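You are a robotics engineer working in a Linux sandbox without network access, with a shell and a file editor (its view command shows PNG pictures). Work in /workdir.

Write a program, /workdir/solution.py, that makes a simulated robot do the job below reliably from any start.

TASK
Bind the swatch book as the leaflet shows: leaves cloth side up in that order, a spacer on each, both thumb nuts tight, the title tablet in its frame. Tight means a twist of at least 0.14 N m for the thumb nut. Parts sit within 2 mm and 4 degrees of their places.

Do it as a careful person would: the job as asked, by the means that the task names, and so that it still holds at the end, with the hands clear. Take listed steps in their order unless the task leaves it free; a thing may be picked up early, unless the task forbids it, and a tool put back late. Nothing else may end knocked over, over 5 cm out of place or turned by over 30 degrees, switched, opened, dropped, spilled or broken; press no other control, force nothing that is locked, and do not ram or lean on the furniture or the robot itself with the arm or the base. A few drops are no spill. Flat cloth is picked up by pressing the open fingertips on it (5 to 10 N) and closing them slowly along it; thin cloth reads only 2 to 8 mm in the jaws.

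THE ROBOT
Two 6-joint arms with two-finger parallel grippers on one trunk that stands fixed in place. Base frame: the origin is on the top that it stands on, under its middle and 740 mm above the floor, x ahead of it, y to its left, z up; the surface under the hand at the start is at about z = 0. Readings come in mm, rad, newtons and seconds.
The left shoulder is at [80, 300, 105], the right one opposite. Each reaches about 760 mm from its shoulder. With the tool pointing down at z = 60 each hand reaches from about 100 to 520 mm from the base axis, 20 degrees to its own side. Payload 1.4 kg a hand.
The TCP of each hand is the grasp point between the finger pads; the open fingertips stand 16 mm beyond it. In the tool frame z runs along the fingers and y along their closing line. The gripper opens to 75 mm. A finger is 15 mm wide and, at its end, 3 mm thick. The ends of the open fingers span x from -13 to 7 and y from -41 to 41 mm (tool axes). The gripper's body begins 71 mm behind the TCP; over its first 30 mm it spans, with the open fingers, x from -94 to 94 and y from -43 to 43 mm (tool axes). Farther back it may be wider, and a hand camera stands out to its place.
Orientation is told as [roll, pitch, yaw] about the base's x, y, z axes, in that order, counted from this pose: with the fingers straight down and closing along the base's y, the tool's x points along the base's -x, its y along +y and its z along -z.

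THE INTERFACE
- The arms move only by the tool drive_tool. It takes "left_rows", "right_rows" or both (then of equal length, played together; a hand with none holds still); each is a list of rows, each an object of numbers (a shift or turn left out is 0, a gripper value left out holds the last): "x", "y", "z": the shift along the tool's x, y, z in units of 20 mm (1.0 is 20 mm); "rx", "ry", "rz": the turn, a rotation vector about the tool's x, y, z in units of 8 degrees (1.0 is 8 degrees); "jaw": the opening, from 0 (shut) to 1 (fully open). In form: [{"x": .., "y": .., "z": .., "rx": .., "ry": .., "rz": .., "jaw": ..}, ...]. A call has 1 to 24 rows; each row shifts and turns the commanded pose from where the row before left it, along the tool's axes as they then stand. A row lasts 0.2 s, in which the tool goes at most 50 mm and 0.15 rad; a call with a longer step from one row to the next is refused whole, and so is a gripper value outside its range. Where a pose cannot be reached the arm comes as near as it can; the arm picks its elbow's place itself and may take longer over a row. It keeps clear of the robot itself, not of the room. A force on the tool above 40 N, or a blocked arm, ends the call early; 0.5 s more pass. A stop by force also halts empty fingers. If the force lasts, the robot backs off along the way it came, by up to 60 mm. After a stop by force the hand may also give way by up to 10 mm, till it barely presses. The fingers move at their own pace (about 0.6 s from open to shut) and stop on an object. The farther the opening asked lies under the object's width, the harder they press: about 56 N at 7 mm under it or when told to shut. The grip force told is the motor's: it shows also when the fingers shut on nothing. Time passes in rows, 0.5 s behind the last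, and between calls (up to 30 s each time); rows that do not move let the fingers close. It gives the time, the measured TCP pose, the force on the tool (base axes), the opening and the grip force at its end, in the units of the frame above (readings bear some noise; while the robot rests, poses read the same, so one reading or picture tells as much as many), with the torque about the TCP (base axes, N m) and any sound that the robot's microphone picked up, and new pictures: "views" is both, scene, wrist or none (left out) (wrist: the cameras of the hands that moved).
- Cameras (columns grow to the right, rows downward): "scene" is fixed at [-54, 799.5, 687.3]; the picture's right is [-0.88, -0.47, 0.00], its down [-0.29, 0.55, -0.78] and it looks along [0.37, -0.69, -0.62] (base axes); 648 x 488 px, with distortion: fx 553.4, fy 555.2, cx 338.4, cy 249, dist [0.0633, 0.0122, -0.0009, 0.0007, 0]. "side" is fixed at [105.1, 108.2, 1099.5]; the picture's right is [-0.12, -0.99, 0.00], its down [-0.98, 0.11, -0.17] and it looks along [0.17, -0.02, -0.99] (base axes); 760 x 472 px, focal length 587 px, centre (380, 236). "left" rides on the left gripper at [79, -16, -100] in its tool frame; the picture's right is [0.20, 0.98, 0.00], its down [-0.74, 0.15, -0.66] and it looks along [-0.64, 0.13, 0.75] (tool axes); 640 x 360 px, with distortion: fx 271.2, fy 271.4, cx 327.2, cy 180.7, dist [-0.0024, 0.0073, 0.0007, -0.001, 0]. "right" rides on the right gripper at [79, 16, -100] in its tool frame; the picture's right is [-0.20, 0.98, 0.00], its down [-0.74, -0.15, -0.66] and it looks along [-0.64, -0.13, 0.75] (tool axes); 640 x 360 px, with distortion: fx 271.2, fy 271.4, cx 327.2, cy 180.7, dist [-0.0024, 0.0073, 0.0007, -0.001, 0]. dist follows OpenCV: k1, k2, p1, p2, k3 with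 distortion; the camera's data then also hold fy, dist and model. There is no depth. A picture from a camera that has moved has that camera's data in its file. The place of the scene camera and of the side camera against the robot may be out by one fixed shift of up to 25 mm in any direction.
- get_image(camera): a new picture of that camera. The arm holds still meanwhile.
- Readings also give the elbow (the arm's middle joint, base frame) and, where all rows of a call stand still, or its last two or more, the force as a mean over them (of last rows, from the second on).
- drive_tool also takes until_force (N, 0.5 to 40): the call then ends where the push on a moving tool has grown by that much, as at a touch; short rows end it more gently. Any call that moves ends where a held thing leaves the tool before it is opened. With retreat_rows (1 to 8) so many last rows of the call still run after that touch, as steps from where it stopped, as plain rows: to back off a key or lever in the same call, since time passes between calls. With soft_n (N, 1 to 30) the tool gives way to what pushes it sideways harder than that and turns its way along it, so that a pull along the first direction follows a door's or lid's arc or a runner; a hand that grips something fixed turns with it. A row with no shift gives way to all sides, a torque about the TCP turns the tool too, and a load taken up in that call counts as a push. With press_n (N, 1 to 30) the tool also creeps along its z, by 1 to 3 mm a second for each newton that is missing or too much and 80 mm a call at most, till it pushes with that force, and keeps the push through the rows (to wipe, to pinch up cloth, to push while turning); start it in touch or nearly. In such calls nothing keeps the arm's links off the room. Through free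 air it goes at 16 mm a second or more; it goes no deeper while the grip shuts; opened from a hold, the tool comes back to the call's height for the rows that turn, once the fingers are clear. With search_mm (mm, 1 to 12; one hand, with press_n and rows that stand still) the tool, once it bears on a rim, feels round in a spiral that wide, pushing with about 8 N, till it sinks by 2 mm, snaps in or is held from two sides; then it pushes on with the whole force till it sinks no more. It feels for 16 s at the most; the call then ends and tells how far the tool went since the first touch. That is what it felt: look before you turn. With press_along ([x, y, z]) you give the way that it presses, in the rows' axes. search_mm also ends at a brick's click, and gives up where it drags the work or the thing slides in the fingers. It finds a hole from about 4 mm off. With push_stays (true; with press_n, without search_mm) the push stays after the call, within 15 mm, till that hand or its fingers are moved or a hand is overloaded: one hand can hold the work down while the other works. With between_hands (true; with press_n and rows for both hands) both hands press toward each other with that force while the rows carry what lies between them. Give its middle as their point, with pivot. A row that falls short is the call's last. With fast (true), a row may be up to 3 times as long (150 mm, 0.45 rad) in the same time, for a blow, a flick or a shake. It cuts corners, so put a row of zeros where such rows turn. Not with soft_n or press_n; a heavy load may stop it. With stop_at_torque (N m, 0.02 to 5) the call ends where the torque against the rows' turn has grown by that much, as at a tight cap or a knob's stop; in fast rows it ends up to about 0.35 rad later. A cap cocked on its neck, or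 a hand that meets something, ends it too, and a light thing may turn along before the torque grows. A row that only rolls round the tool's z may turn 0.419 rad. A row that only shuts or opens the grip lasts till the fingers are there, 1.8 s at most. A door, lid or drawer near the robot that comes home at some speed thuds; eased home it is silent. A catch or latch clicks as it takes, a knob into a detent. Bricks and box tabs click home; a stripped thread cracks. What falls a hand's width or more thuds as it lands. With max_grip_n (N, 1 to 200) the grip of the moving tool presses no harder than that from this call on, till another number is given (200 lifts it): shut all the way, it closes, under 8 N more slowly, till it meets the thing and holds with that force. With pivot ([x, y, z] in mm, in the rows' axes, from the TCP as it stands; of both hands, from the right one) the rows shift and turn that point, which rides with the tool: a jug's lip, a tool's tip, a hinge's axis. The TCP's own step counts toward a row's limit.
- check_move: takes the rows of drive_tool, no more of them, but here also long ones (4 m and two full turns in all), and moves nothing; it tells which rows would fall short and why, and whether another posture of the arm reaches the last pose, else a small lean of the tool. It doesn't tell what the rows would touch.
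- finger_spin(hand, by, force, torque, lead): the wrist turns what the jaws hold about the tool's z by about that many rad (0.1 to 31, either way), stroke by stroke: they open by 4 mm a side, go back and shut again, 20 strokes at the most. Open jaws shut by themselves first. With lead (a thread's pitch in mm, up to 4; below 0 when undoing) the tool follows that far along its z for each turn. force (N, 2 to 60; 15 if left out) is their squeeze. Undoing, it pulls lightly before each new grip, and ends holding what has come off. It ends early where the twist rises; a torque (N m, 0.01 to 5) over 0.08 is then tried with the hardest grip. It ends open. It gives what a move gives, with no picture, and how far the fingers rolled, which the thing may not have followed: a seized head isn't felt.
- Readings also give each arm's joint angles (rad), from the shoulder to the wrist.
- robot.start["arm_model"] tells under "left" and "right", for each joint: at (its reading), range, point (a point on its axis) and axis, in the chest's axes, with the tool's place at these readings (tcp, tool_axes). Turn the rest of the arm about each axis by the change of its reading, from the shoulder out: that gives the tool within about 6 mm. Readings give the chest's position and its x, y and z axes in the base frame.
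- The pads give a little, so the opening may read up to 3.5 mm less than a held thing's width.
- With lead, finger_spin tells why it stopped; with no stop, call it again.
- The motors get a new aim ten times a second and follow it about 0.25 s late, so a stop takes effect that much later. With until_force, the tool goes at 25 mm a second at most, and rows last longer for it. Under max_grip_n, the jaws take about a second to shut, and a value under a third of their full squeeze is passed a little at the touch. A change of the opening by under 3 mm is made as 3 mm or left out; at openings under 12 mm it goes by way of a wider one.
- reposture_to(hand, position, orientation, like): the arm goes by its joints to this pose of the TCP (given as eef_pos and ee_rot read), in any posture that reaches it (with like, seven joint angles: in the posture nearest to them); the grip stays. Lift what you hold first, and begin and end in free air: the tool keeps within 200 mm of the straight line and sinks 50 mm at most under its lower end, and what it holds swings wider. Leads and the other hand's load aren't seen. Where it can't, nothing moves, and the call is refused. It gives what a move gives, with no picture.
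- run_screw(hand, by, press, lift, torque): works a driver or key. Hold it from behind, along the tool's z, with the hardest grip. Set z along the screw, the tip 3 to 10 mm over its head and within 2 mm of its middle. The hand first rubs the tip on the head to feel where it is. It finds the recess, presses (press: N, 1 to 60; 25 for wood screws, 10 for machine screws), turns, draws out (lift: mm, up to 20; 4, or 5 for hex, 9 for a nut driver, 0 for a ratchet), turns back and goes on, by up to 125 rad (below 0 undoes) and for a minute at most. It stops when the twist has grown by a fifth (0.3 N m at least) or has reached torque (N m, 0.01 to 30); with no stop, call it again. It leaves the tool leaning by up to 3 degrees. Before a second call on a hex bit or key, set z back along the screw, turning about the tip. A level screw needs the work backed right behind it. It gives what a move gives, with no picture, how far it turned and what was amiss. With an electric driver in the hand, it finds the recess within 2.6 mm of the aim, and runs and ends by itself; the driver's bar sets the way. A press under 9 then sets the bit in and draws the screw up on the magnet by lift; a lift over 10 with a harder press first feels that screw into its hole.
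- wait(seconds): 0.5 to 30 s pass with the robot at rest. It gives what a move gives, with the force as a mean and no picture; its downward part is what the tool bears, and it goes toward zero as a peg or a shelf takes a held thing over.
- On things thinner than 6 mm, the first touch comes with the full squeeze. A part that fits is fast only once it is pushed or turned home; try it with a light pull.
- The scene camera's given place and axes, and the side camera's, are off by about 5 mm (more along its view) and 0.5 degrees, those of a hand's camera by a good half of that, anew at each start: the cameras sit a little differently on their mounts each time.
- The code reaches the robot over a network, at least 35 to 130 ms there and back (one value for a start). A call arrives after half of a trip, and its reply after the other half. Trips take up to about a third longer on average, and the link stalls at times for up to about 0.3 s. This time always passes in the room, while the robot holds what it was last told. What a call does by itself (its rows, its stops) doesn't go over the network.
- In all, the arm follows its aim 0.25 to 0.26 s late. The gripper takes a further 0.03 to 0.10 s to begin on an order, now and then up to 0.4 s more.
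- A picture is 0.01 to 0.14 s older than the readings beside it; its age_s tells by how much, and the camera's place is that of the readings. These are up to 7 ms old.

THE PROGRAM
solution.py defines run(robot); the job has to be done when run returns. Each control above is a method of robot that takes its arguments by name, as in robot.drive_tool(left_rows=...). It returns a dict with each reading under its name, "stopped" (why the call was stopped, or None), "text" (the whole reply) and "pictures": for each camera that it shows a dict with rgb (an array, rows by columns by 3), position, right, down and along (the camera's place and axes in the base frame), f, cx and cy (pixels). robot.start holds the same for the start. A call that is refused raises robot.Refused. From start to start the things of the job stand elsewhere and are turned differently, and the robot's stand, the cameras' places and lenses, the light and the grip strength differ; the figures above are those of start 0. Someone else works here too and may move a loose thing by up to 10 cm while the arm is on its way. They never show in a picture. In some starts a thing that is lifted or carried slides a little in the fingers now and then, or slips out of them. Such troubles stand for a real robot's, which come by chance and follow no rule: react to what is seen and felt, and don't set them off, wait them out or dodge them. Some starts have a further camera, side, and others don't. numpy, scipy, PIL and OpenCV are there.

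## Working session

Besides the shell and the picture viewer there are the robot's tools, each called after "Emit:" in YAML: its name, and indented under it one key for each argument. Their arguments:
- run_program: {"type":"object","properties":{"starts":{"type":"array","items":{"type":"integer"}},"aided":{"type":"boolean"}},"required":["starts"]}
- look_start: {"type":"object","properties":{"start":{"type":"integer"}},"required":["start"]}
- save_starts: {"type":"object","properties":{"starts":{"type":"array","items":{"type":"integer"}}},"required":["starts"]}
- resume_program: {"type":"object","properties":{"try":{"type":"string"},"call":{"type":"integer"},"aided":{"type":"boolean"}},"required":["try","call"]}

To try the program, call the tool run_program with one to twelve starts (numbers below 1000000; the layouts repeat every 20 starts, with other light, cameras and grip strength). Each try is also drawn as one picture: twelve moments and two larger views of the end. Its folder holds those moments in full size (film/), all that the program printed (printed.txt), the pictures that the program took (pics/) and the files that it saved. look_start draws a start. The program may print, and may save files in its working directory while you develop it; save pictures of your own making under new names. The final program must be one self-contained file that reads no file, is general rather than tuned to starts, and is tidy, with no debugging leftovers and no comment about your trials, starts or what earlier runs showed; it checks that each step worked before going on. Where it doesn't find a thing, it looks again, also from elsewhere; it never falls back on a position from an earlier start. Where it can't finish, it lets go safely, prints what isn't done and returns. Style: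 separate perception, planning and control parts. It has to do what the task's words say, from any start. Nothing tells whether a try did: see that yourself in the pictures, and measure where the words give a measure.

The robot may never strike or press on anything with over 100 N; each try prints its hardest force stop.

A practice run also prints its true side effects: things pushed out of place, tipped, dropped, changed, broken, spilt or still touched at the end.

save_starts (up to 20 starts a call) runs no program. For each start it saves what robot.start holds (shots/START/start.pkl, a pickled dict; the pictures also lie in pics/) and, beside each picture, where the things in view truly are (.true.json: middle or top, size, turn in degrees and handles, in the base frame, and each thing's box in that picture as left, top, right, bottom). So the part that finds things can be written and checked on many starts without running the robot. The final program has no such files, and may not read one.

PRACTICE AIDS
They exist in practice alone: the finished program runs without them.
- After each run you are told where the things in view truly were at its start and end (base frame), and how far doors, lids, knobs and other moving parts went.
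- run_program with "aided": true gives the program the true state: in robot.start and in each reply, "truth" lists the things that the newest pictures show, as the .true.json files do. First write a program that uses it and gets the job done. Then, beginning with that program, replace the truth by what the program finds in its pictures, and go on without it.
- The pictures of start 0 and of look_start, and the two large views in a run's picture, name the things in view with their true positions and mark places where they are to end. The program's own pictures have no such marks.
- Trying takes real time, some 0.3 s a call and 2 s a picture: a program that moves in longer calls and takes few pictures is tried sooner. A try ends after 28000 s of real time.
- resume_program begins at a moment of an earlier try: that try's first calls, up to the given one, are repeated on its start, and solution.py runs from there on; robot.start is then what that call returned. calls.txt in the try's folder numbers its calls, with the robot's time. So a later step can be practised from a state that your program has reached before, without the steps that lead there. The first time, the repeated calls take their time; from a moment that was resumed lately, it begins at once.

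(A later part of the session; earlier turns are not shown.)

Emit:
run_program:
  starts: [34,101,104,106,108,111,112,113,115,116,119,38]
  aided: true

```text
start 34: the program ran to its end; ended at 1316 s after 825 calls; force stops 0; side effects: none; picture: runs/033_start34/film.png
truly, at the start (base frame, mm): red swatch leaf middle [410.0, -315.0, 17.0], turned 0.0 degrees; card spacer middle [255.0, 370.0, 16.0], turned -90.0 degrees; yellow swatch leaf middle [410.0, 205.0, 17.0], turned 0.0 degrees; card spacer middle [255.0, 260.0, 16.0], turned -90.0 degrees; green swatch leaf middle [410.0, -405.0, 17.0], turned 0.0 degrees; card spacer middle [255.0, 150.0, 16.0], turned -90.0 degrees; blue swatch leaf middle [410.0, 385.0, 17.0], turned 0.0 degrees; card spacer middle [255.0, -280.0, 16.0], turned -90.0 degrees; purple swatch leaf middle [410.0, 295.0, 17.0], turned 0.0 degrees; card spacer middle [255.0, -390.0, 16.0], turned -90.0 degrees; front cover middle [412.0, -225.0, 18.0], turned 0.0 degrees; title tablet middle [455.0, 70.0, 17.0], turned -90.0 degrees; thumb nut middle [317.0, 135.0, 13.0], turned 92.0 degrees; thumb nut middle [505.0, 96.0, 13.0], turned 127.0 degrees; binding board middle [370.0, -10.0, 7.0], turned -90.0 degrees; back cover middle [330.0, -12.0, 28.0], turned -90.0 degrees
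truly, at the end (base frame, mm): red swatch leaf middle [331.0, -10.0, 13.0], turned -90.0 degrees; card spacer middle [330.0, 47.0, 19.0], turned -91.0 degrees; yellow swatch leaf middle [329.0, -10.0, 18.0], turned -91.0 degrees; card spacer middle [331.0, 47.0, 14.0], turned -90.0 degrees; green swatch leaf middle [331.0, -10.0, 24.0], turned -90.0 degrees; card spacer middle [330.0, 47.0, 25.0], turned -90.0 degrees; blue swatch leaf middle [330.0, -10.0, 29.0], turned -91.0 degrees; card spacer middle [330.0, 48.0, 30.0], turned -91.0 degrees; purple swatch leaf middle [330.0, -10.0, 35.0], turned -90.0 degrees; card spacer middle [331.0, 47.0, 36.0], turned -90.0 degrees; front cover middle [331.0, -11.0, 41.0], turned -90.0 degrees; title tablet middle [330.0, -53.0, 44.0], turned -90.0 degrees; thumb nut middle [331.0, 72.0, 49.0], turned 19.0 degrees; thumb nut middle [330.0, 24.0, 49.0], turned -28.0 degrees; back cover middle [330.0, -11.0, 28.0], turned -90.0 degrees; binding board middle [370.0, -10.0, 7.0], turned -90.0 degrees
The leaflet's order is red, yellow, green, blue, purple.
A thumb nut is tight at 0.19 N m.
Trying again: the nut has slid in the fingers.
A thumb nut is tight at 0.20 N m.
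The book is bound.
END 825 t 1315.8 cpu 295

start 101: the program ran to its end; ended at 1500 s after 929 calls; force stops 0; side effects: none; picture: runs/033_start101/film.png
truly, at the start (base frame, mm): red swatch leaf middle [410.0, -315.0, 17.0], turned 0.0 degrees; card spacer middle [255.0, 370.0, 16.0], turned -90.0 degrees; yellow swatch leaf middle [410.0, 205.0, 17.0], turned 0.0 degrees; card spacer middle [255.0, 260.0, 16.0], turned -90.0 degrees; green swatch leaf middle [410.0, -405.0, 17.0], turned 0.0 degrees; card spacer middle [255.0, 150.0, 16.0], turned -90.0 degrees; blue swatch leaf middle [410.0, 385.0, 17.0], turned 0.0 degrees; card spacer middle [255.0, -280.0, 16.0], turned -90.0 degrees; purple swatch leaf middle [410.0, 295.0, 17.0], turned 0.0 degrees; card spacer middle [255.0, -390.0, 16.0], turned -90.0 degrees; front cover middle [412.0, -225.0, 18.0], turned 0.0 degrees; title tablet middle [455.0, 70.0, 17.0], turned -90.0 degrees; thumb nut middle [405.0, 113.0, 13.0], turned 116.0 degrees; thumb nut middle [220.0, -100.0, 13.0], turned -71.0 degrees; binding board middle [370.0, -10.0, 7.0], turned -90.0 degrees; back cover middle [330.0, -12.0, 28.0], turned -90.0 degrees
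truly, at the end (base frame, mm): red swatch leaf middle [330.0, -11.0, 13.0], turned -91.0 degrees; card spacer middle [330.0, 46.0, 19.0], turned -90.0 degrees; yellow swatch leaf middle [330.0, -11.0, 18.0], turned -90.0 degrees; card spacer middle [330.0, 46.0, 14.0], turned -90.0 degrees; green swatch leaf middle [329.0, -10.0, 24.0], turned -91.0 degrees; card spacer middle [330.0, 46.0, 25.0], turned -90.0 degrees; blue swatch leaf middle [330.0, -11.0, 29.0], turned -90.0 degrees; purple swatch leaf middle [330.0, -11.0, 35.0], turned -90.0 degrees; card spacer middle [330.0, 47.0, 36.0], turned -90.0 degrees; front cover middle [330.0, -13.0, 41.0], turned -90.0 degrees; title tablet middle [331.0, -55.0, 44.0], turned -90.0 degrees; thumb nut middle [330.0, 71.0, 49.0], turned -26.0 degrees; thumb nut middle [330.0, 23.0, 49.0], turned -154.0 degrees; back cover middle [330.0, -12.0, 28.0], turned -90.0 degrees; binding board middle [370.0, -10.0, 7.0], turned -90.0 degrees
The leaflet's order is red, yellow, green, blue, purple.
Trying again: the red leaf is not where it was.
Trying again: the spacer offers no grip within reach.
Trying again: the purple leaf slipped out of the fingers.
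A thumb nut is tight at 0.20 N m.
A thumb nut is tight at 0.20 N m.
The book is bound.
END 929 t 1500.5 cpu 299

start 104: the program ran to its end; ended at 1362 s after 860 calls; force stops 0; side effects: none; picture: runs/033_start104/film.png
truly, at the start (base frame, mm): red swatch leaf middle [410.0, -265.0, 17.0], turned 0.0 degrees; card spacer middle [255.0, 420.0, 16.0], turned -90.0 degrees; yellow swatch leaf middle [410.0, 255.0, 17.0], turned 0.0 degrees; card spacer middle [255.0, 310.0, 16.0], turned -90.0 degrees; green swatch leaf middle [410.0, -355.0, 17.0], turned 0.0 degrees; card spacer middle [255.0, 200.0, 16.0], turned -90.0 degrees; blue swatch leaf middle [410.0, 435.0, 17.0], turned 0.0 degrees; card spacer middle [255.0, -230.0, 16.0], turned -90.0 degrees; purple swatch leaf middle [410.0, 345.0, 17.0], turned 0.0 degrees; card spacer middle [255.0, -340.0, 16.0], turned -90.0 degrees; front cover middle [412.0, -175.0, 18.0], turned 0.0 degrees; title tablet middle [455.0, 120.0, 17.0], turned -90.0 degrees; thumb nut middle [381.0, -97.0, 13.0], turned -107.0 degrees; thumb nut middle [258.0, 68.0, 13.0], turned -144.0 degrees; binding board middle [370.0, 40.0, 7.0], turned -90.0 degrees; back cover middle [330.0, 38.0, 28.0], turned -90.0 degrees
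truly, at the end (base frame, mm): red swatch leaf middle [331.0, 41.0, 13.0], turned -90.0 degrees; card spacer middle [331.0, 97.0, 25.0], turned -90.0 degrees; yellow swatch leaf middle [332.0, 40.0, 18.0], turned -90.0 degrees; card spacer middle [332.0, 97.0, 14.0], turned -90.0 degrees; green swatch leaf middle [331.0, 40.0, 24.0], turned -90.0 degrees; card spacer middle [331.0, 97.0, 19.0], turned -90.0 degrees; blue swatch leaf middle [331.0, 41.0, 29.0], turned -90.0 degrees; card spacer middle [331.0, 98.0, 30.0], turned -90.0 degrees; purple swatch leaf middle [331.0, 40.0, 35.0], turned -90.0 degrees; card spacer middle [331.0, 98.0, 36.0], turned -89.0 degrees; front cover middle [332.0, 39.0, 41.0], turned -89.0 degrees; title tablet middle [332.0, -4.0, 44.0], turned -89.0 degrees; thumb nut middle [331.0, 74.0, 49.0], turned 89.0 degrees; thumb nut middle [331.0, 122.0, 49.0], turned 158.0 degrees; back cover middle [331.0, 39.0, 28.0], turned -90.0 degrees; binding board middle [371.0, 40.0, 7.0], turned -90.0 degrees
The leaflet's order is red, yellow, green, blue, purple.
A thumb nut is tight at 0.19 N m.
A thumb nut is tight at 0.20 N m.
The book is bound.
END 860 t 1362.0 cpu 277

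start 106: the program ran to its end; ended at 1371 s after 830 calls; force stops 0; side effects: none; picture: runs/033_start106/film.png
truly, at the start (base frame, mm): red swatch leaf middle [410.0, -265.0, 17.0], turned 0.0 degrees; card spacer middle [255.0, 420.0, 16.0], turned -90.0 degrees; yellow swatch leaf middle [410.0, 255.0, 17.0], turned 0.0 degrees; card spacer middle [255.0, 310.0, 16.0], turned -90.0 degrees; green swatch leaf middle [410.0, -355.0, 17.0], turned 0.0 degrees; card spacer middle [255.0, 200.0, 16.0], turned -90.0 degrees; blue swatch leaf middle [410.0, 435.0, 17.0], turned 0.0 degrees; card spacer middle [255.0, -230.0, 16.0], turned -90.0 degrees; purple swatch leaf middle [410.0, 345.0, 17.0], turned 0.0 degrees; card spacer middle [255.0, -340.0, 16.0], turned -90.0 degrees; front cover middle [412.0, -175.0, 18.0], turned 0.0 degrees; title tablet middle [455.0, 120.0, 17.0], turned -90.0 degrees; thumb nut middle [239.0, 44.0, 13.0], turned -89.0 degrees; thumb nut middle [442.0, 58.0, 13.0], turned -163.0 degrees; binding board middle [370.0, 40.0, 7.0], turned -90.0 degrees; back cover middle [330.0, 38.0, 28.0], turned -90.0 degrees
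truly, at the end (base frame, mm): red swatch leaf middle [330.0, 41.0, 13.0], turned -91.0 degrees; card spacer middle [331.0, 98.0, 25.0], turned -91.0 degrees; yellow swatch leaf middle [330.0, 41.0, 18.0], turned -91.0 degrees; card spacer middle [331.0, 98.0, 14.0], turned -91.0 degrees; green swatch leaf middle [331.0, 41.0, 24.0], turned -91.0 degrees; card spacer middle [331.0, 98.0, 19.0], turned -91.0 degrees; blue swatch leaf middle [331.0, 41.0, 29.0], turned -90.0 degrees; card spacer middle [331.0, 98.0, 30.0], turned -91.0 degrees; purple swatch leaf middle [331.0, 41.0, 35.0], turned -91.0 degrees; card spacer middle [331.0, 97.0, 36.0], turned -89.0 degrees; front cover middle [332.0, 38.0, 41.0], turned -89.0 degrees; title tablet middle [332.0, -4.0, 44.0], turned -89.0 degrees; thumb nut middle [331.0, 122.0, 49.0], turned -157.0 degrees; thumb nut middle [331.0, 74.0, 49.0], turned 89.0 degrees; back cover middle [330.0, 39.0, 28.0], turned -90.0 degrees; binding board middle [370.0, 40.0, 7.0], turned -90.0 degrees
The leaflet's order is red, yellow, green, blue, purple.
A thumb nut is tight at 0.20 N m.
A thumb nut is tight at 0.21 N m.
The book is bound.
END 830 t 1370.8 cpu 348

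start 108: the program ran to its end; ended at 4552 s after 1569 calls; force stops 0; side effects: none; picture: runs/033_start108/film.png
truly, at the start (base frame, mm): red swatch leaf middle [410.0, -215.0, 17.0], turned 0.0 degrees; card spacer middle [255.0, 470.0, 16.0], turned -90.0 degrees; yellow swatch leaf middle [410.0, 305.0, 17.0], turned 0.0 degrees; card spacer middle [255.0, 360.0, 16.0], turned -90.0 degrees; green swatch leaf middle [410.0, -305.0, 17.0], turned 0.0 degrees; card spacer middle [255.0, 250.0, 16.0], turned -90.0 degrees; blue swatch leaf middle [410.0, 485.0, 17.0], turned 0.0 degrees; card spacer middle [255.0, -180.0, 16.0], turned -90.0 degrees; purple swatch leaf middle [410.0, 395.0, 17.0], turned 0.0 degrees; card spacer middle [255.0, -290.0, 16.0], turned -90.0 degrees; front cover middle [412.0, -125.0, 18.0], turned 0.0 degrees; title tablet middle [455.0, 170.0, 17.0], turned -90.0 degrees; thumb nut middle [250.0, 169.0, 13.0], turned -151.0 degrees; thumb nut middle [225.0, 81.0, 13.0], turned 2.0 degrees; binding board middle [370.0, 90.0, 7.0], turned -90.0 degrees; back cover middle [330.0, 88.0, 28.0], turned -90.0 degrees
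truly, at the end (base frame, mm): red swatch leaf middle [346.0, 115.0, 13.0], turned -91.0 degrees; card spacer middle [347.0, 172.0, 25.0], turned -91.0 degrees; yellow swatch leaf middle [346.0, 115.0, 18.0], turned -91.0 degrees; card spacer middle [347.0, 172.0, 19.0], turned -91.0 degrees; green swatch leaf middle [346.0, 115.0, 23.0], turned -91.0 degrees; card spacer middle [347.0, 172.0, 14.0], turned -91.0 degrees; blue swatch leaf middle [346.0, 115.0, 29.0], turned -91.0 degrees; card spacer middle [347.0, 172.0, 30.0], turned -91.0 degrees; purple swatch leaf middle [346.0, 115.0, 34.0], turned -91.0 degrees; card spacer middle [347.0, 172.0, 36.0], turned -91.0 degrees; front cover middle [348.0, 114.0, 41.0], turned -90.0 degrees; title tablet middle [473.0, 193.0, 17.0], turned -91.0 degrees; thumb nut middle [347.0, 196.0, 54.0], turned -150.0 degrees; thumb nut middle [227.0, 2.0, 13.0], turned 74.0 degrees; back cover middle [346.0, 113.0, 28.0], turned -91.0 degrees; binding board middle [386.0, 114.0, 7.0], turned -91.0 degrees
  return _methods._mean(a, axis=axis, dtype=dtype,
  ret = ret.dtype.type(ret / rcount)
Trying again: the nut is not where it was.
Trying again: the nut has slid in the fingers.
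Trying again: the nut is not where it was.
Trying again: the nut slipped out of the fingers.
Traceback (most recent call last):
ValueError: zero-size array to reduction operation minimum which has no identity
Not done: zero-size array to reduction operation minimum which has no identity. Still to be fitted: tablet, nu
END 1569 t 4552.0 cpu 2168

start 111: the program ran to its end; ended at 1389 s after 869 calls; force stops 0; side effects: none; picture: runs/033_start111/film.png
truly, at the start (base frame, mm): red swatch leaf middle [410.0, -315.0, 17.0], turned 0.0 degrees; card spacer middle [255.0, 370.0, 16.0], turned -90.0 degrees; yellow swatch leaf middle [410.0, 205.0, 17.0], turned 0.0 degrees; card spacer middle [255.0, 260.0, 16.0], turned -90.0 degrees; green swatch leaf middle [410.0, -405.0, 17.0], turned 0.0 degrees; card spacer middle [255.0, 150.0, 16.0], turned -90.0 degrees; blue swatch leaf middle [410.0, 385.0, 17.0], turned 0.0 degrees; card spacer middle [255.0, -280.0, 16.0], turned -90.0 degrees; purple swatch leaf middle [410.0, 295.0, 17.0], turned 0.0 degrees; card spacer middle [255.0, -390.0, 16.0], turned -90.0 degrees; front cover middle [412.0, -225.0, 18.0], turned 0.0 degrees; title tablet middle [455.0, 70.0, 17.0], turned -90.0 degrees; thumb nut middle [361.0, -141.0, 13.0], turned -153.0 degrees; thumb nut middle [433.0, -1.0, 13.0], turned 73.0 degrees; binding board middle [370.0, -10.0, 7.0], turned -90.0 degrees; back cover middle [330.0, -12.0, 28.0], turned -90.0 degrees
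truly, at the end (base frame, mm): red swatch leaf middle [330.0, -9.0, 13.0], turned -90.0 degrees; card spacer middle [331.0, 48.0, 19.0], turned -91.0 degrees; yellow swatch leaf middle [330.0, -9.0, 18.0], turned -91.0 degrees; card spacer middle [331.0, 48.0, 14.0], turned -90.0 degrees; card spacer middle [331.0, 48.0, 25.0], turned -90.0 degrees; blue swatch leaf middle [330.0, -9.0, 29.0], turned -90.0 degrees; card spacer middle [331.0, 48.0, 30.0], turned -90.0 degrees; purple swatch leaf middle [330.0, -9.0, 35.0], turned -90.0 degrees; front cover middle [331.0, -12.0, 41.0], turned -90.0 degrees; title tablet middle [331.0, -53.0, 44.0], turned -90.0 degrees; thumb nut middle [330.0, 24.0, 49.0], turned -29.0 degrees; thumb nut middle [331.0, 72.0, 49.0], turned 153.0 degrees; back cover middle [330.0, -11.0, 28.0], turned -90.0 degrees; binding board middle [370.0, -10.0, 7.0], turned -90.0 degrees
The leaflet's order is red, yellow, green, blue, purple.
A thumb nut is tight at 0.20 N m.
A thumb nut is tight at 0.20 N m.
The book is bound.
END 869 t 1389.3 cpu 264

start 112: the program ran to its end; ended at 1418 s after 922 calls; force stops 0; side effects: none; picture: runs/033_start112/film.png
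truly, at the start (base frame, mm): red swatch leaf middle [410.0, -265.0, 17.0], turned 0.0 degrees; card spacer middle [255.0, 420.0, 16.0], turned -90.0 degrees; yellow swatch leaf middle [410.0, 255.0, 17.0], turned 0.0 degrees; card spacer middle [255.0, 310.0, 16.0], turned -90.0 degrees; green swatch leaf middle [410.0, -355.0, 17.0], turned 0.0 degrees; card spacer middle [255.0, 200.0, 16.0], turned -90.0 degrees; blue swatch leaf middle [410.0, 435.0, 17.0], turned 0.0 degrees; card spacer middle [255.0, -230.0, 16.0], turned -90.0 degrees; purple swatch leaf middle [410.0, 345.0, 17.0], turned 0.0 degrees; card spacer middle [255.0, -340.0, 16.0], turned -90.0 degrees; front cover middle [412.0, -175.0, 18.0], turned 0.0 degrees; title tablet middle [455.0, 120.0, 17.0], turned -90.0 degrees; thumb nut middle [193.0, 126.0, 11.0], turned -93.0 degrees; thumb nut middle [435.0, -17.0, 13.0], turned -152.0 degrees; binding board middle [370.0, 40.0, 7.0], turned -90.0 degrees; back cover middle [330.0, 38.0, 28.0], turned -90.0 degrees
truly, at the end (base frame, mm): red swatch leaf middle [331.0, 40.0, 13.0], turned -90.0 degrees; card spacer middle [331.0, 97.0, 25.0], turned -90.0 degrees; yellow swatch leaf middle [331.0, 40.0, 18.0], turned -90.0 degrees; card spacer middle [331.0, 97.0, 14.0], turned -90.0 degrees; green swatch leaf middle [330.0, 40.0, 24.0], turned -90.0 degrees; card spacer middle [331.0, 97.0, 19.0], turned -89.0 degrees; blue swatch leaf middle [331.0, 40.0, 29.0], turned -89.0 degrees; card spacer middle [331.0, 97.0, 30.0], turned -90.0 degrees; purple swatch leaf middle [330.0, 40.0, 35.0], turned -90.0 degrees; card spacer middle [330.0, 97.0, 36.0], turned -91.0 degrees; front cover middle [330.0, 38.0, 41.0], turned -91.0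 degrees; title tablet middle [329.0, -4.0, 44.0], turned -91.0 degrees; thumb nut middle [331.0, 121.0, 49.0], turned -5.0 degrees; thumb nut middle [331.0, 73.0, 49.0], turned 66.0 degrees; back cover middle [330.0, 38.0, 28.0], turned -90.0 degrees; binding board middle [370.0, 40.0, 7.0], turned -90.0 degrees
solution.py:2115: UserWarning: Gimbal lock detected. Setting third angle to zero since it is not possible to uniquely determine all angles.
  def g(self,*a,**k): return after(f,self,*a,**k)
The leaflet's order is red, yellow, green, blue, purple.
A thumb nut is tight at 0.20 N m.
A thumb nut is tight at 0.21 N m.
The book is bound.
END 922 t 1418.5 cpu 255

start 113: the program ran to its end; ended at 1419 s after 855 calls; force stops 0; side effects: none; picture: runs/033_start113/film.png
truly, at the start (base frame, mm): red swatch leaf middle [410.0, -265.0, 17.0], turned 0.0 degrees; card spacer middle [255.0, 420.0, 16.0], turned -90.0 degrees; yellow swatch leaf middle [410.0, 255.0, 17.0], turned 0.0 degrees; card spacer middle [255.0, 310.0, 16.0], turned -90.0 degrees; green swatch leaf middle [410.0, -355.0, 17.0], turned 0.0 degrees; card spacer middle [255.0, 200.0, 16.0], turned -90.0 degrees; blue swatch leaf middle [410.0, 435.0, 17.0], turned 0.0 degrees; card spacer middle [255.0, -230.0, 16.0], turned -90.0 degrees; purple swatch leaf middle [410.0, 345.0, 17.0], turned 0.0 degrees; card spacer middle [255.0, -340.0, 16.0], turned -90.0 degrees; front cover middle [412.0, -175.0, 18.0], turned 0.0 degrees; title tablet middle [455.0, 120.0, 17.0], turned -90.0 degrees; thumb nut middle [325.0, -86.0, 13.0], turned 170.0 degrees; thumb nut middle [398.0, 198.0, 13.0], turned -171.0 degrees; binding board middle [370.0, 40.0, 7.0], turned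 -90.0 degrees; back cover middle [330.0, 38.0, 28.0], turned -90.0 degrees
truly, at the end (base frame, mm): red swatch leaf middle [331.0, 40.0, 13.0], turned -90.0 degrees; card spacer middle [331.0, 97.0, 25.0], turned -90.0 degrees; yellow swatch leaf middle [330.0, 40.0, 18.0], turned -91.0 degrees; card spacer middle [331.0, 97.0, 14.0], turned -90.0 degrees; green swatch leaf middle [331.0, 40.0, 24.0], turned -90.0 degrees; card spacer middle [331.0, 97.0, 19.0], turned -90.0 degrees; blue swatch leaf middle [332.0, 40.0, 29.0], turned -89.0 degrees; card spacer middle [331.0, 97.0, 30.0], turned -90.0 degrees; purple swatch leaf middle [331.0, 40.0, 35.0], turned -90.0 degrees; card spacer middle [331.0, 97.0, 36.0], turned -90.0 degrees; front cover middle [331.0, 38.0, 41.0], turned -90.0 degrees; title tablet middle [332.0, -4.0, 44.0], turned -89.0 degrees; thumb nut middle [331.0, 73.0, 49.0], turned -14.0 degrees; thumb nut middle [331.0, 121.0, 49.0], turned 126.0 degrees; back cover middle [331.0, 38.0, 28.0], turned -90.0 degrees; binding board middle [371.0, 40.0, 7.0], turned -90.0 degrees
The leaflet's order is red, yellow, green, blue, purple.
A thumb nut is tight at 0.20 N m.
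A thumb nut is tight at 0.20 N m.
The book is bound.
END 855 t 1418.8 cpu 267

start 115: the program ran to its end; ended at 1248 s after 773 calls; force stops 0; side effects: none; picture: runs/033_start115/film.png
truly, at the start (base frame, mm): red swatch leaf middle [410.0, -215.0, 17.0], turned 0.0 degrees; card spacer middle [255.0, 470.0, 16.0], turned -90.0 degrees; yellow swatch leaf middle [410.0, 305.0, 17.0], turned 0.0 degrees; card spacer middle [255.0, 360.0, 16.0], turned -90.0 degrees; green swatch leaf middle [410.0, -305.0, 17.0], turned 0.0 degrees; card spacer middle [255.0, 250.0, 16.0], turned -90.0 degrees; blue swatch leaf middle [410.0, 485.0, 17.0], turned 0.0 degrees; card spacer middle [255.0, -180.0, 16.0], turned -90.0 degrees; purple swatch leaf middle [410.0, 395.0, 17.0], turned 0.0 degrees; card spacer middle [255.0, -290.0, 16.0], turned -90.0 degrees; front cover middle [412.0, -125.0, 18.0], turned 0.0 degrees; title tablet middle [455.0, 170.0, 17.0], turned -90.0 degrees; thumb nut middle [385.0, 17.0, 13.0], turned -175.0 degrees; thumb nut middle [395.0, 171.0, 13.0], turned 119.0 degrees; binding board middle [370.0, 90.0, 7.0], turned -90.0 degrees; back cover middle [330.0, 88.0, 28.0], turned -90.0 degrees
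truly, at the end (base frame, mm): red swatch leaf middle [330.0, 90.0, 13.0], turned -90.0 degrees; card spacer middle [330.0, 147.0, 25.0], turned -91.0 degrees; yellow swatch leaf middle [329.0, 90.0, 18.0], turned -91.0 degrees; card spacer middle [330.0, 146.0, 19.0], turned -90.0 degrees; green swatch leaf middle [329.0, 90.0, 24.0], turned -91.0 degrees; card spacer middle [330.0, 147.0, 14.0], turned -91.0 degrees; blue swatch leaf middle [329.0, 90.0, 29.0], turned -90.0 degrees; card spacer middle [330.0, 146.0, 30.0], turned -90.0 degrees; purple swatch leaf middle [331.0, 89.0, 35.0], turned -90.0 degrees; card spacer middle [330.0, 146.0, 36.0], turned -89.0 degrees; front cover middle [331.0, 87.0, 41.0], turned -89.0 degrees; title tablet middle [331.0, 45.0, 44.0], turned -89.0 degrees; thumb nut middle [330.0, 123.0, 49.0], turned 92.0 degrees; thumb nut middle [330.0, 171.0, 49.0], turned 56.0 degrees; back cover middle [330.0, 88.0, 28.0], turned -90.0 degrees; binding board middle [370.0, 90.0, 7.0], turned -90.0 degrees
The leaflet's order is red, yellow, green, blue, purple.
A thumb nut is tight at 0.22 N m.
A thumb nut is tight at 0.22 N m.
The book is bound.
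END 773 t 1248.0 cpu 276

start 116: the program ran to its end; ended at 1324 s after 812 calls; force stops 0; side effects: none; picture: runs/033_start116/film.png
truly, at the start (base frame, mm): red swatch leaf middle [410.0, -265.0, 17.0], turned 0.0 degrees; card spacer middle [255.0, 420.0, 16.0], turned -90.0 degrees; yellow swatch leaf middle [410.0, 255.0, 17.0], turned 0.0 degrees; card spacer middle [255.0, 310.0, 16.0], turned -90.0 degrees; green swatch leaf middle [410.0, -355.0, 17.0], turned 0.0 degrees; card spacer middle [255.0, 200.0, 16.0], turned -90.0 degrees; blue swatch leaf middle [410.0, 435.0, 17.0], turned 0.0 degrees; card spacer middle [255.0, -230.0, 16.0], turned -90.0 degrees; purple swatch leaf middle [410.0, 345.0, 17.0], turned 0.0 degrees; card spacer middle [255.0, -340.0, 16.0], turned -90.0 degrees; front cover middle [412.0, -175.0, 18.0], turned 0.0 degrees; title tablet middle [455.0, 120.0, 17.0], turned -90.0 degrees; thumb nut middle [499.0, -69.0, 13.0], turned -24.0 degrees; thumb nut middle [392.0, 25.0, 13.0], turned -28.0 degrees; binding board middle [370.0, 40.0, 7.0], turned -90.0 degrees; back cover middle [330.0, 38.0, 28.0], turned -90.0 degrees
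truly, at the end (base frame, mm): red swatch leaf middle [331.0, 40.0, 13.0], turned -90.0 degrees; card spacer middle [330.0, 97.0, 25.0], turned -91.0 degrees; yellow swatch leaf middle [331.0, 40.0, 18.0], turned -90.0 degrees; card spacer middle [331.0, 97.0, 14.0], turned -90.0 degrees; green swatch leaf middle [330.0, 40.0, 24.0], turned -91.0 degrees; card spacer middle [331.0, 97.0, 19.0], turned -90.0 degrees; blue swatch leaf middle [331.0, 40.0, 29.0], turned -90.0 degrees; card spacer middle [330.0, 97.0, 30.0], turned -90.0 degrees; purple swatch leaf middle [330.0, 40.0, 35.0], turned -91.0 degrees; card spacer middle [330.0, 97.0, 36.0], turned -90.0 degrees; front cover middle [330.0, 38.0, 41.0], turned -90.0 degrees; title tablet middle [330.0, -4.0, 44.0], turned -90.0 degrees; thumb nut middle [330.0, 73.0, 49.0], turned -176.0 degrees; thumb nut middle [331.0, 121.0, 49.0], turned -83.0 degrees; back cover middle [330.0, 38.0, 28.0], turned -90.0 degrees; binding board middle [370.0, 40.0, 7.0], turned -90.0 degrees
The leaflet's order is red, yellow, green, blue, purple.
A thumb nut is tight at 0.19 N m.
A thumb nut is tight at 0.20 N m.
The book is bound.
END 812 t 1323.5 cpu 263

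start 119: the program ran to its end; ended at 1471 s after 917 calls; force stops 0; side effects: none; picture: runs/033_start119/film.png
truly, at the start (base frame, mm): red swatch leaf middle [410.0, -315.0, 17.0], turned 0.0 degrees; card spacer middle [255.0, 370.0, 16.0], turned -90.0 degrees; yellow swatch leaf middle [410.0, 205.0, 17.0], turned 0.0 degrees; card spacer middle [255.0, 260.0, 16.0], turned -90.0 degrees; green swatch leaf middle [410.0, -405.0, 17.0], turned 0.0 degrees; card spacer middle [255.0, 150.0, 16.0], turned -90.0 degrees; blue swatch leaf middle [410.0, 385.0, 17.0], turned 0.0 degrees; card spacer middle [255.0, -280.0, 16.0], turned -90.0 degrees; purple swatch leaf middle [410.0, 295.0, 17.0], turned 0.0 degrees; card spacer middle [255.0, -390.0, 16.0], turned -90.0 degrees; front cover middle [412.0, -225.0, 18.0], turned 0.0 degrees; title tablet middle [455.0, 70.0, 17.0], turned -90.0 degrees; thumb nut middle [483.0, -85.0, 13.0], turned 91.0 degrees; thumb nut middle [388.0, 2.0, 13.0], turned -51.0 degrees; binding board middle [370.0, -10.0, 7.0], turned -90.0 degrees; back cover middle [330.0, -12.0, 28.0], turned -90.0 degrees
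truly, at the end (base frame, mm): red swatch leaf middle [330.0, -10.0, 13.0], turned -90.0 degrees; card spacer middle [331.0, 48.0, 19.0], turned -90.0 degrees; yellow swatch leaf middle [331.0, -9.0, 18.0], turned -90.0 degrees; card spacer middle [331.0, 47.0, 14.0], turned -91.0 degrees; green swatch leaf middle [331.0, -9.0, 24.0], turned -90.0 degrees; card spacer middle [331.0, 48.0, 25.0], turned -90.0 degrees; blue swatch leaf middle [330.0, -9.0, 29.0], turned -91.0 degrees; card spacer middle [331.0, 48.0, 30.0], turned -90.0 degrees; purple swatch leaf middle [331.0, -9.0, 35.0], turned -90.0 degrees; card spacer middle [331.0, 48.0, 36.0], turned -91.0 degrees; front cover middle [330.0, -11.0, 41.0], turned -90.0 degrees; title tablet middle [330.0, -53.0, 44.0], turned -90.0 degrees; thumb nut middle [330.0, 24.0, 49.0], turned -63.0 degrees; thumb nut middle [331.0, 72.0, 49.0], turned -142.0 degrees; back cover middle [330.0, -11.0, 28.0], turned -90.0 degrees; binding board middle [370.0, -10.0, 7.0], turned -90.0 degrees
The leaflet's order is red, yellow, green, blue, purple.
A thumb nut is tight at 0.21 N m.
A thumb nut is tight at 0.20 N m.
The book is bound.
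END 917 t 1470.8 cpu 257

start 38: the program ran to its end; ended at 1337 s after 804 calls; force stops 0; side effects: none; picture: runs/033_start38/film.png
truly, at the start (base frame, mm): red swatch leaf middle [410.0, -265.0, 17.0], turned 0.0 degrees; card spacer middle [255.0, 420.0, 16.0], turned -90.0 degrees; yellow swatch leaf middle [410.0, 255.0, 17.0], turned 0.0 degrees; card spacer middle [255.0, 310.0, 16.0], turned -90.0 degrees; green swatch leaf middle [410.0, -355.0, 17.0], turned 0.0 degrees; card spacer middle [255.0, 200.0, 16.0], turned -90.0 degrees; blue swatch leaf middle [410.0, 435.0, 17.0], turned 0.0 degrees; card spacer middle [255.0, -230.0, 16.0], turned -90.0 degrees; purple swatch leaf middle [410.0, 345.0, 17.0], turned 0.0 degrees; card spacer middle [255.0, -340.0, 16.0], turned -90.0 degrees; front cover middle [412.0, -175.0, 18.0], turned 0.0 degrees; title tablet middle [455.0, 120.0, 17.0], turned -90.0 degrees; thumb nut middle [453.0, -114.0, 13.0], turned -173.0 degrees; thumb nut middle [480.0, -38.0, 13.0], turned 86.0 degrees; binding board middle [370.0, 40.0, 7.0], turned -90.0 degrees; back cover middle [330.0, 38.0, 28.0], turned -90.0 degrees
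truly, at the end (base frame, mm): red swatch leaf middle [304.0, 32.0, 13.0], turned -89.0 degrees; card spacer middle [302.0, 89.0, 25.0], turned -88.0 degrees; yellow swatch leaf middle [304.0, 32.0, 18.0], turned -88.0 degrees; green swatch leaf middle [305.0, 32.0, 24.0], turned -87.0 degrees; card spacer middle [302.0, 89.0, 19.0], turned -88.0 degrees; blue swatch leaf middle [305.0, 32.0, 29.0], turned -87.0 degrees; card spacer middle [302.0, 89.0, 30.0], turned -88.0 degrees; purple swatch leaf middle [305.0, 31.0, 35.0], turned -87.0 degrees; card spacer middle [302.0, 88.0, 36.0], turned -87.0 degrees; front cover middle [305.0, 29.0, 41.0], turned -88.0 degrees; title tablet middle [426.0, 117.0, 17.0], turned -88.0 degrees; thumb nut middle [303.0, 65.0, 53.0], turned -4.0 degrees; thumb nut middle [301.0, 113.0, 49.0], turned -64.0 degrees; back cover middle [304.0, 30.0, 28.0], turned -88.0 degrees; binding board middle [344.0, 34.0, 7.0], turned -88.0 degrees
The leaflet's order is red, yellow, green, blue, purple.
Trying again: the green leaf slipped out of the fingers.
A thumb nut is tight at 0.20 N m.
Trying again: the nut has come off its post.
Traceback (most recent call last):
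ValueError: zero-size array to reduction operation minimum which has no identity
Not done: zero-size array to reduction operation minimum which has no identity. Still to be fitted: tablet, nu
END 804 t 1336.9 cpu 313
```

```bash
cd /workdir && cat runs/033_start38/printed.txt | tail -40; cat runs/033_start108/printed.txt | tail -50; cat dev/logproxy.py
```

```text
The leaflet's order is red, yellow, green, blue, purple.
Trying again: the green leaf slipped out of the fingers.
A thumb nut is tight at 0.20 N m.
Trying again: the nut has come off its post.
Traceback (most recent call last):
ValueError: zero-size array to reduction operation minimum which has no identity
Not done: zero-size array to reduction operation minimum which has no identity. Still to be fitted: tablet, nu
END 804 t 1336.9 cpu 313
numpy/_core/fromnumeric.py:3860: RuntimeWarning: Mean of empty slice.
  return _methods._mean(a, axis=axis, dtype=dtype,
numpy/_core/_methods.py:144: RuntimeWarning: invalid value encountered in divide
  ret = ret.dtype.type(ret / rcount)
Trying again: the nut is not where it was.
Trying again: the nut has slid in the fingers.
Trying again: the nut is not where it was.
Trying again: the nut slipped out of the fingers.
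Traceback (most recent call last):
ValueError: zero-size array to reduction operation minimum which has no identity
Not done: zero-size array to reduction operation minimum which has no identity. Still to be fitted: tablet, nu
END 1569 t 4552.0 cpu 2168
import pickle as _pk, time as _time, traceback as _tb, sys as _sys
np.set_printoptions(precision=2,suppress=True,linewidth=250)
_LOG=dict(n=0,k=-1,data=[],job=None)
class Proxy:
    def __init__(s,robot,n=0): s._r=robot; s.start=robot.start; _LOG['n']=n; s.Refused=robot.Refused; _LOG['truth']=robot.start.get('truth');_LOG['t']=robot.start['t']
    def __getattr__(s,k):
        f=getattr(s._r,k)
        def call(**kw):
            _LOG['n']+=1; r=f(**kw);_LOG['t']=r.get('t',_LOG['t'])
            if r.get('stopped') and 'stop_at_torque' not in kw: print('   STOPPED',_LOG['n'],k,r['stopped'])
            if 'sound' in r.get('text',''): print('   SOUND',_LOG['n'],[l for l in r['text'].split('\n') if 'sound' in l])
            if r.get('truth'): _LOG['truth']=r['truth']
            if k=='get_image': _LOG['k']+=1
            return r
        return call
def tw(a,b): return twist_between(a,b)*[1,1,1,57.3,57.3,57.3]
def pz(p): return np.r_[p[:3,3],Rotation.from_matrix(p[:3,:3]).as_euler('xyz',degrees=True)].round(1)
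def _things():
    T=_LOG.get('truth') or []
    return T.get('things',T) if isinstance(T,dict) else T
def _world():
    for t in _things():
        if t['name']=='binding board': _LOG['by']=t['centre'][1]
    b=_LOG['job'].scene.board
    return flat(330,_LOG['by']+57,0,-90*DEG)@inverse(b.pose) if 'by' in _LOG and b else None
def truth_of(body):
    W=_world()
    if W is None: return ''
    mid=carry(W,body.centre)
    T=[t for t in _things() if body.name.split()[0] in t['name'] and 'centre' in t]
    if not T: return 'no truth'
    t=min(T,key=lambda t:length(np.array(t['centre'])-mid));return 'ERR %s yaw %.1f/%s tilt %.1f/%s'%((mid-t['centre']).round(1),heading(W@body.pose)/DEG,t['yaw'],tilt(body.pose)/DEG,t['tilt'])
def _wrap(cls,name,after):
    f=getattr(cls,name)
    def g(self,*a,**k): return after(f,self,*a,**k)
    setattr(cls,name,g)
def _note(sc,arm,pic):
    _LOG['data'].append(dict(n=_LOG['n'],k=_LOG['k'],side=arm.side,pose=pic.pose,mount=arm.mount,opening=arm.opening,bodies=[(b.name,b.pose,b.held) for b in sc.bodies],leaflet=sc.leaflet and sc.leaflet.pose))
def _look(f,self,arm,*a,**k):
    _LOG['fit']=None;before=arm.pose;g=arm.grip;was=[p for p in self.parts if p.found];t=_time.process_time();pic=f(self,arm,*a,**k);t=_time.process_time()-t
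    fit=_LOG['fit'];n=sum(fit.count.values());sup=sum(fit.count[b]*fit.support[b] for b in fit.count)/max(n,1)
    print('  look',_LOG['n'],arm.side[0],pz(arm.pose)[:3].round(),'innov',tw(before,arm.pose).round(1),'n%d %.2f'%(n,sup),'t%.1f'%t,'F',arm.reply.get(arm.side+'_contact_force'),*['GONE '+p.name for p in was if not p.found])
    if arm.load: print('      load %.2f'%arm.load.support,pz(arm.load.pose),'dgrip',tw(g,arm.grip).round(1),'slide %.1f'%arm.load.slide if arm.load.kind=='nut' else '',truth_of(arm.load))
    _note(self,arm,pic);return pic
_wrap(Scene,'look',_look)
def _sc(f,self,*a,**k):
    r=f(self,*a,**k);_LOG['fit']=_LOG.get('fit') or r;_LOG['wide']=r;return r
_wrap(Scene,'fit_camera',_sc)
def _doubt(f,self):
    print('  DOUBT %.2f'%_LOG['fit'].share);_LOG['fit']=_LOG['wide'];f(self)
_wrap(Calibration,'doubt',_doubt)
for _n in ('bind','survey'):
    def _tr(f,self,*a):
        try: return f(self,*a)
        except Exception: _tb.print_exc(file=_sys.stdout);raise
    _wrap(Job,_n,_tr)
def _measure(f,self,pic,body,*a,**k):
    b=body.pose;r=f(self,pic,body,*a,**k);print('      measure',body.name,'%.2f'%body.support,pz(body.pose),'d',tw(b,body.pose).round(1),truth_of(body));return r
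_wrap(Scene,'measure',_measure)
def _enter(f,self,part,place):
    f(self,part,place);print('    FOUND',part.name,pz(part.pose),truth_of(part))
_wrap(Scene,'enter',_enter)
def _find(f,self,pics):
    t=_time.process_time();h=f(self,pics);print('  find_parts',len(pics),'t%.1f'%(_time.process_time()-t),'missing',[p.name for p in self.scene.parts if not p.found],'hints',[(round(float(s),2),n,p.round().tolist()) for s,n,p in h[:5]]);return h
_wrap(Finder,'find_parts',_find)
def _book(f,self,arm):
    r=f(self,arm);print('  find_book',_LOG['n'],arm.side,r,pz(self.scene.board.pose) if r else '');return r
_wrap(Finder,'find_book',_book)
def _leaflet(f,self,pic):
    r=f(self,pic);print('  leaflet',r,pz(self.scene.leaflet.pose) if r else '');return r
_wrap(Finder,'read_leaflet',_leaflet)
def _jaws(f,self,*a,**k):
    r=f(self,*a,**k)
    if a[0]==0 or len(a)>1: print('      jaws',_LOG['n'],self.opening,self.reply[self.side+'_grasp_force'])
    return r
_wrap(Arm,'set_jaws',_jaws)
def _home(f,self,target,*a,**k):
    n=_LOG['n'];f(self,target,*a,**k);print('      home_in',_LOG['n'],'tries',_LOG['n']-n,tw(target,self.pose))
_wrap(Arm,'home_in',_home)
def _roll(f,self,angle,*a,**k):
    j=self.joints[5];r=f(self,angle,*a,**k)
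    if angle>0: print('      roll',_LOG['n'],'%.2f'%angle,'%.2f->%.2f'%(j,self.joints[5]),r,pz(self.pose)[:3],'F',self.reply[self.side+'_contact_force'],'T',self.reply[self.side+'_ft_torque'][2])
    return r
_wrap(Arm,'roll',_roll);_wrap(Arm,'stroke',_roll)
def _twist(f,self):
    r=f(self);print('      twist %.3f'%r);return r
_wrap(Arm,'twist',_twist)
def _serr(f,self,tablet,goal):
    r=f(self,tablet,goal);print('      SEATED',_LOG['n'],r,tw(goal,tablet.pose),[(t['centre'],t['yaw'],t['tilt']) for t in _things() if 'tablet' in t['name'] or 'front' in t['name']]);return r
_wrap(Handling,'is_seated',_serr)
def _stir(f,self,*a,**k):
    print(_LOG['n'],'== nudge',a[1:]);return f(self,*a,**k)
_wrap(Handling,'nudge',_stir)
for _n in ('pick','put_down','thread','screw','seat'):
    def _step(f,self,arm,*a,_n=_n,**k):
        part=arm.load or a[0]
        print(_LOG['n'],'==',_n,arm.side,part.name,'t',_LOG['t'],pz(part.pose) if _n=='pick' else pz(a[0]),('tool '+str(pz(part.pose@inverse(a[1])))) if _n=='pick' else '');return f(self,arm,*a,**k)
    _wrap(Handling,_n,_step)
def _press(f,self,arm,top,aside,depth):
    r=f(self,arm,top,aside,depth);print('      PRESS',_LOG['n'],arm.load.name,aside,pz(r),'tool xy',(inverse(arm.holding(top))@arm.pose)[:2,3].round(1),[t['centre'] for t in _things() if arm.load.kind=='nut' and 'nut' in t['name'] and t['centre'][2]>50]);return r
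_wrap(Handling,'press',_press)
def save_state():
    job=_LOG['job'];keep=[(a.robot,a.reply) for a in job.arms],job.failures,job.finder.__dict__.pop('fits',None),job.finder.__dict__.pop('trials',None)
    for a in job.arms: a.robot=None;a.reply={k:v for k,v in a.reply.items() if k not in('pictures',)}
    job.failures=None
    _pk.dump((_LOG['n'],_LOG.get('by'),job),open('state_%04d.pkl'%_LOG['n'],'wb'))
    for a,(r,p) in zip(job.arms,keep[0]): a.robot=r;a.reply=p
    job.failures=keep[1]
    _pk.dump(_LOG['data'],open('data.pkl','wb'))
def _next(f,self,name,*a):
    save_state();print(_LOG['n'],'#### next',name,'t',_LOG['t'],'cpu %.0f'%_time.process_time());return f(self,name,*a)
_wrap(Job,'next_part',_next)
def _mount(f,self,name,*a):
    self.cursor+=1
    if self.cursor<=len(self.pile): return self.pile[self.cursor-1]
    r=f(self,name,*a);self.pile.append(r);return r
_wrap(Job,'mount',_mount)
def _survey(f,self):
    self.cursor=0;self.order=self.order or f(self);return self.order
_wrap(Job,'survey',_survey)
def _init(f,self,*a):
    _LOG['job']=self;self.pile=[];self.order=None;f(self,*a)
_wrap(Job,'__init__',_init)
import types as _ty
_m=_sys.modules['sol']=_ty.ModuleType('sol')
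for _k,_v in list(globals().items()):
    if isinstance(_v,type) and _v.__module__==__name__: _v.__module__='sol';setattr(_m,_k,_v)
def resume(robot,path):
    n,by,job=_pk.load(open(path,'rb'));robot=Proxy(robot,n);_LOG['job']=job
    if by is not None: _LOG['by']=by
    for a in job.arms: a.robot=robot
    job.failures=(Trouble,robot.Refused)
    sc=job.scene;sc.back_cover.shape=back_cover_shape();sc.fixtures[0].shape=Scene().fixtures[0].shape
    for p,q in zip(sc.parts,Scene().parts): p.shape,p.skeleton,p.middle=q.shape,q.skeleton,q.middle
    return job
_run=run
def run(robot):
    import io,contextlib
    out=open('log.txt','w',buffering=1)
    with contextlib.redirect_stdout(out):
        try:
            if 'STATE' in globals():
                job=resume(robot,STATE);EXPERIMENT(job) if 'EXPERIMENT' in globals() else job.work()
            else: _run(Proxy(robot))
        except Exception: _tb.print_exc(file=out)
        finally: _pk.dump(_LOG['data'],open('data.pkl','wb'))
        print('END',_LOG['n'],'t',_LOG['t'],'cpu %.0f'%_time.process_time())
    L=open('log.txt').read().split('\n')
    print('\n'.join([l[:110] for l in L if l.startswith(('Trying','The ','Not done','END','Traceback','A thumb')) or 'Error' in l][-8:]))
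```

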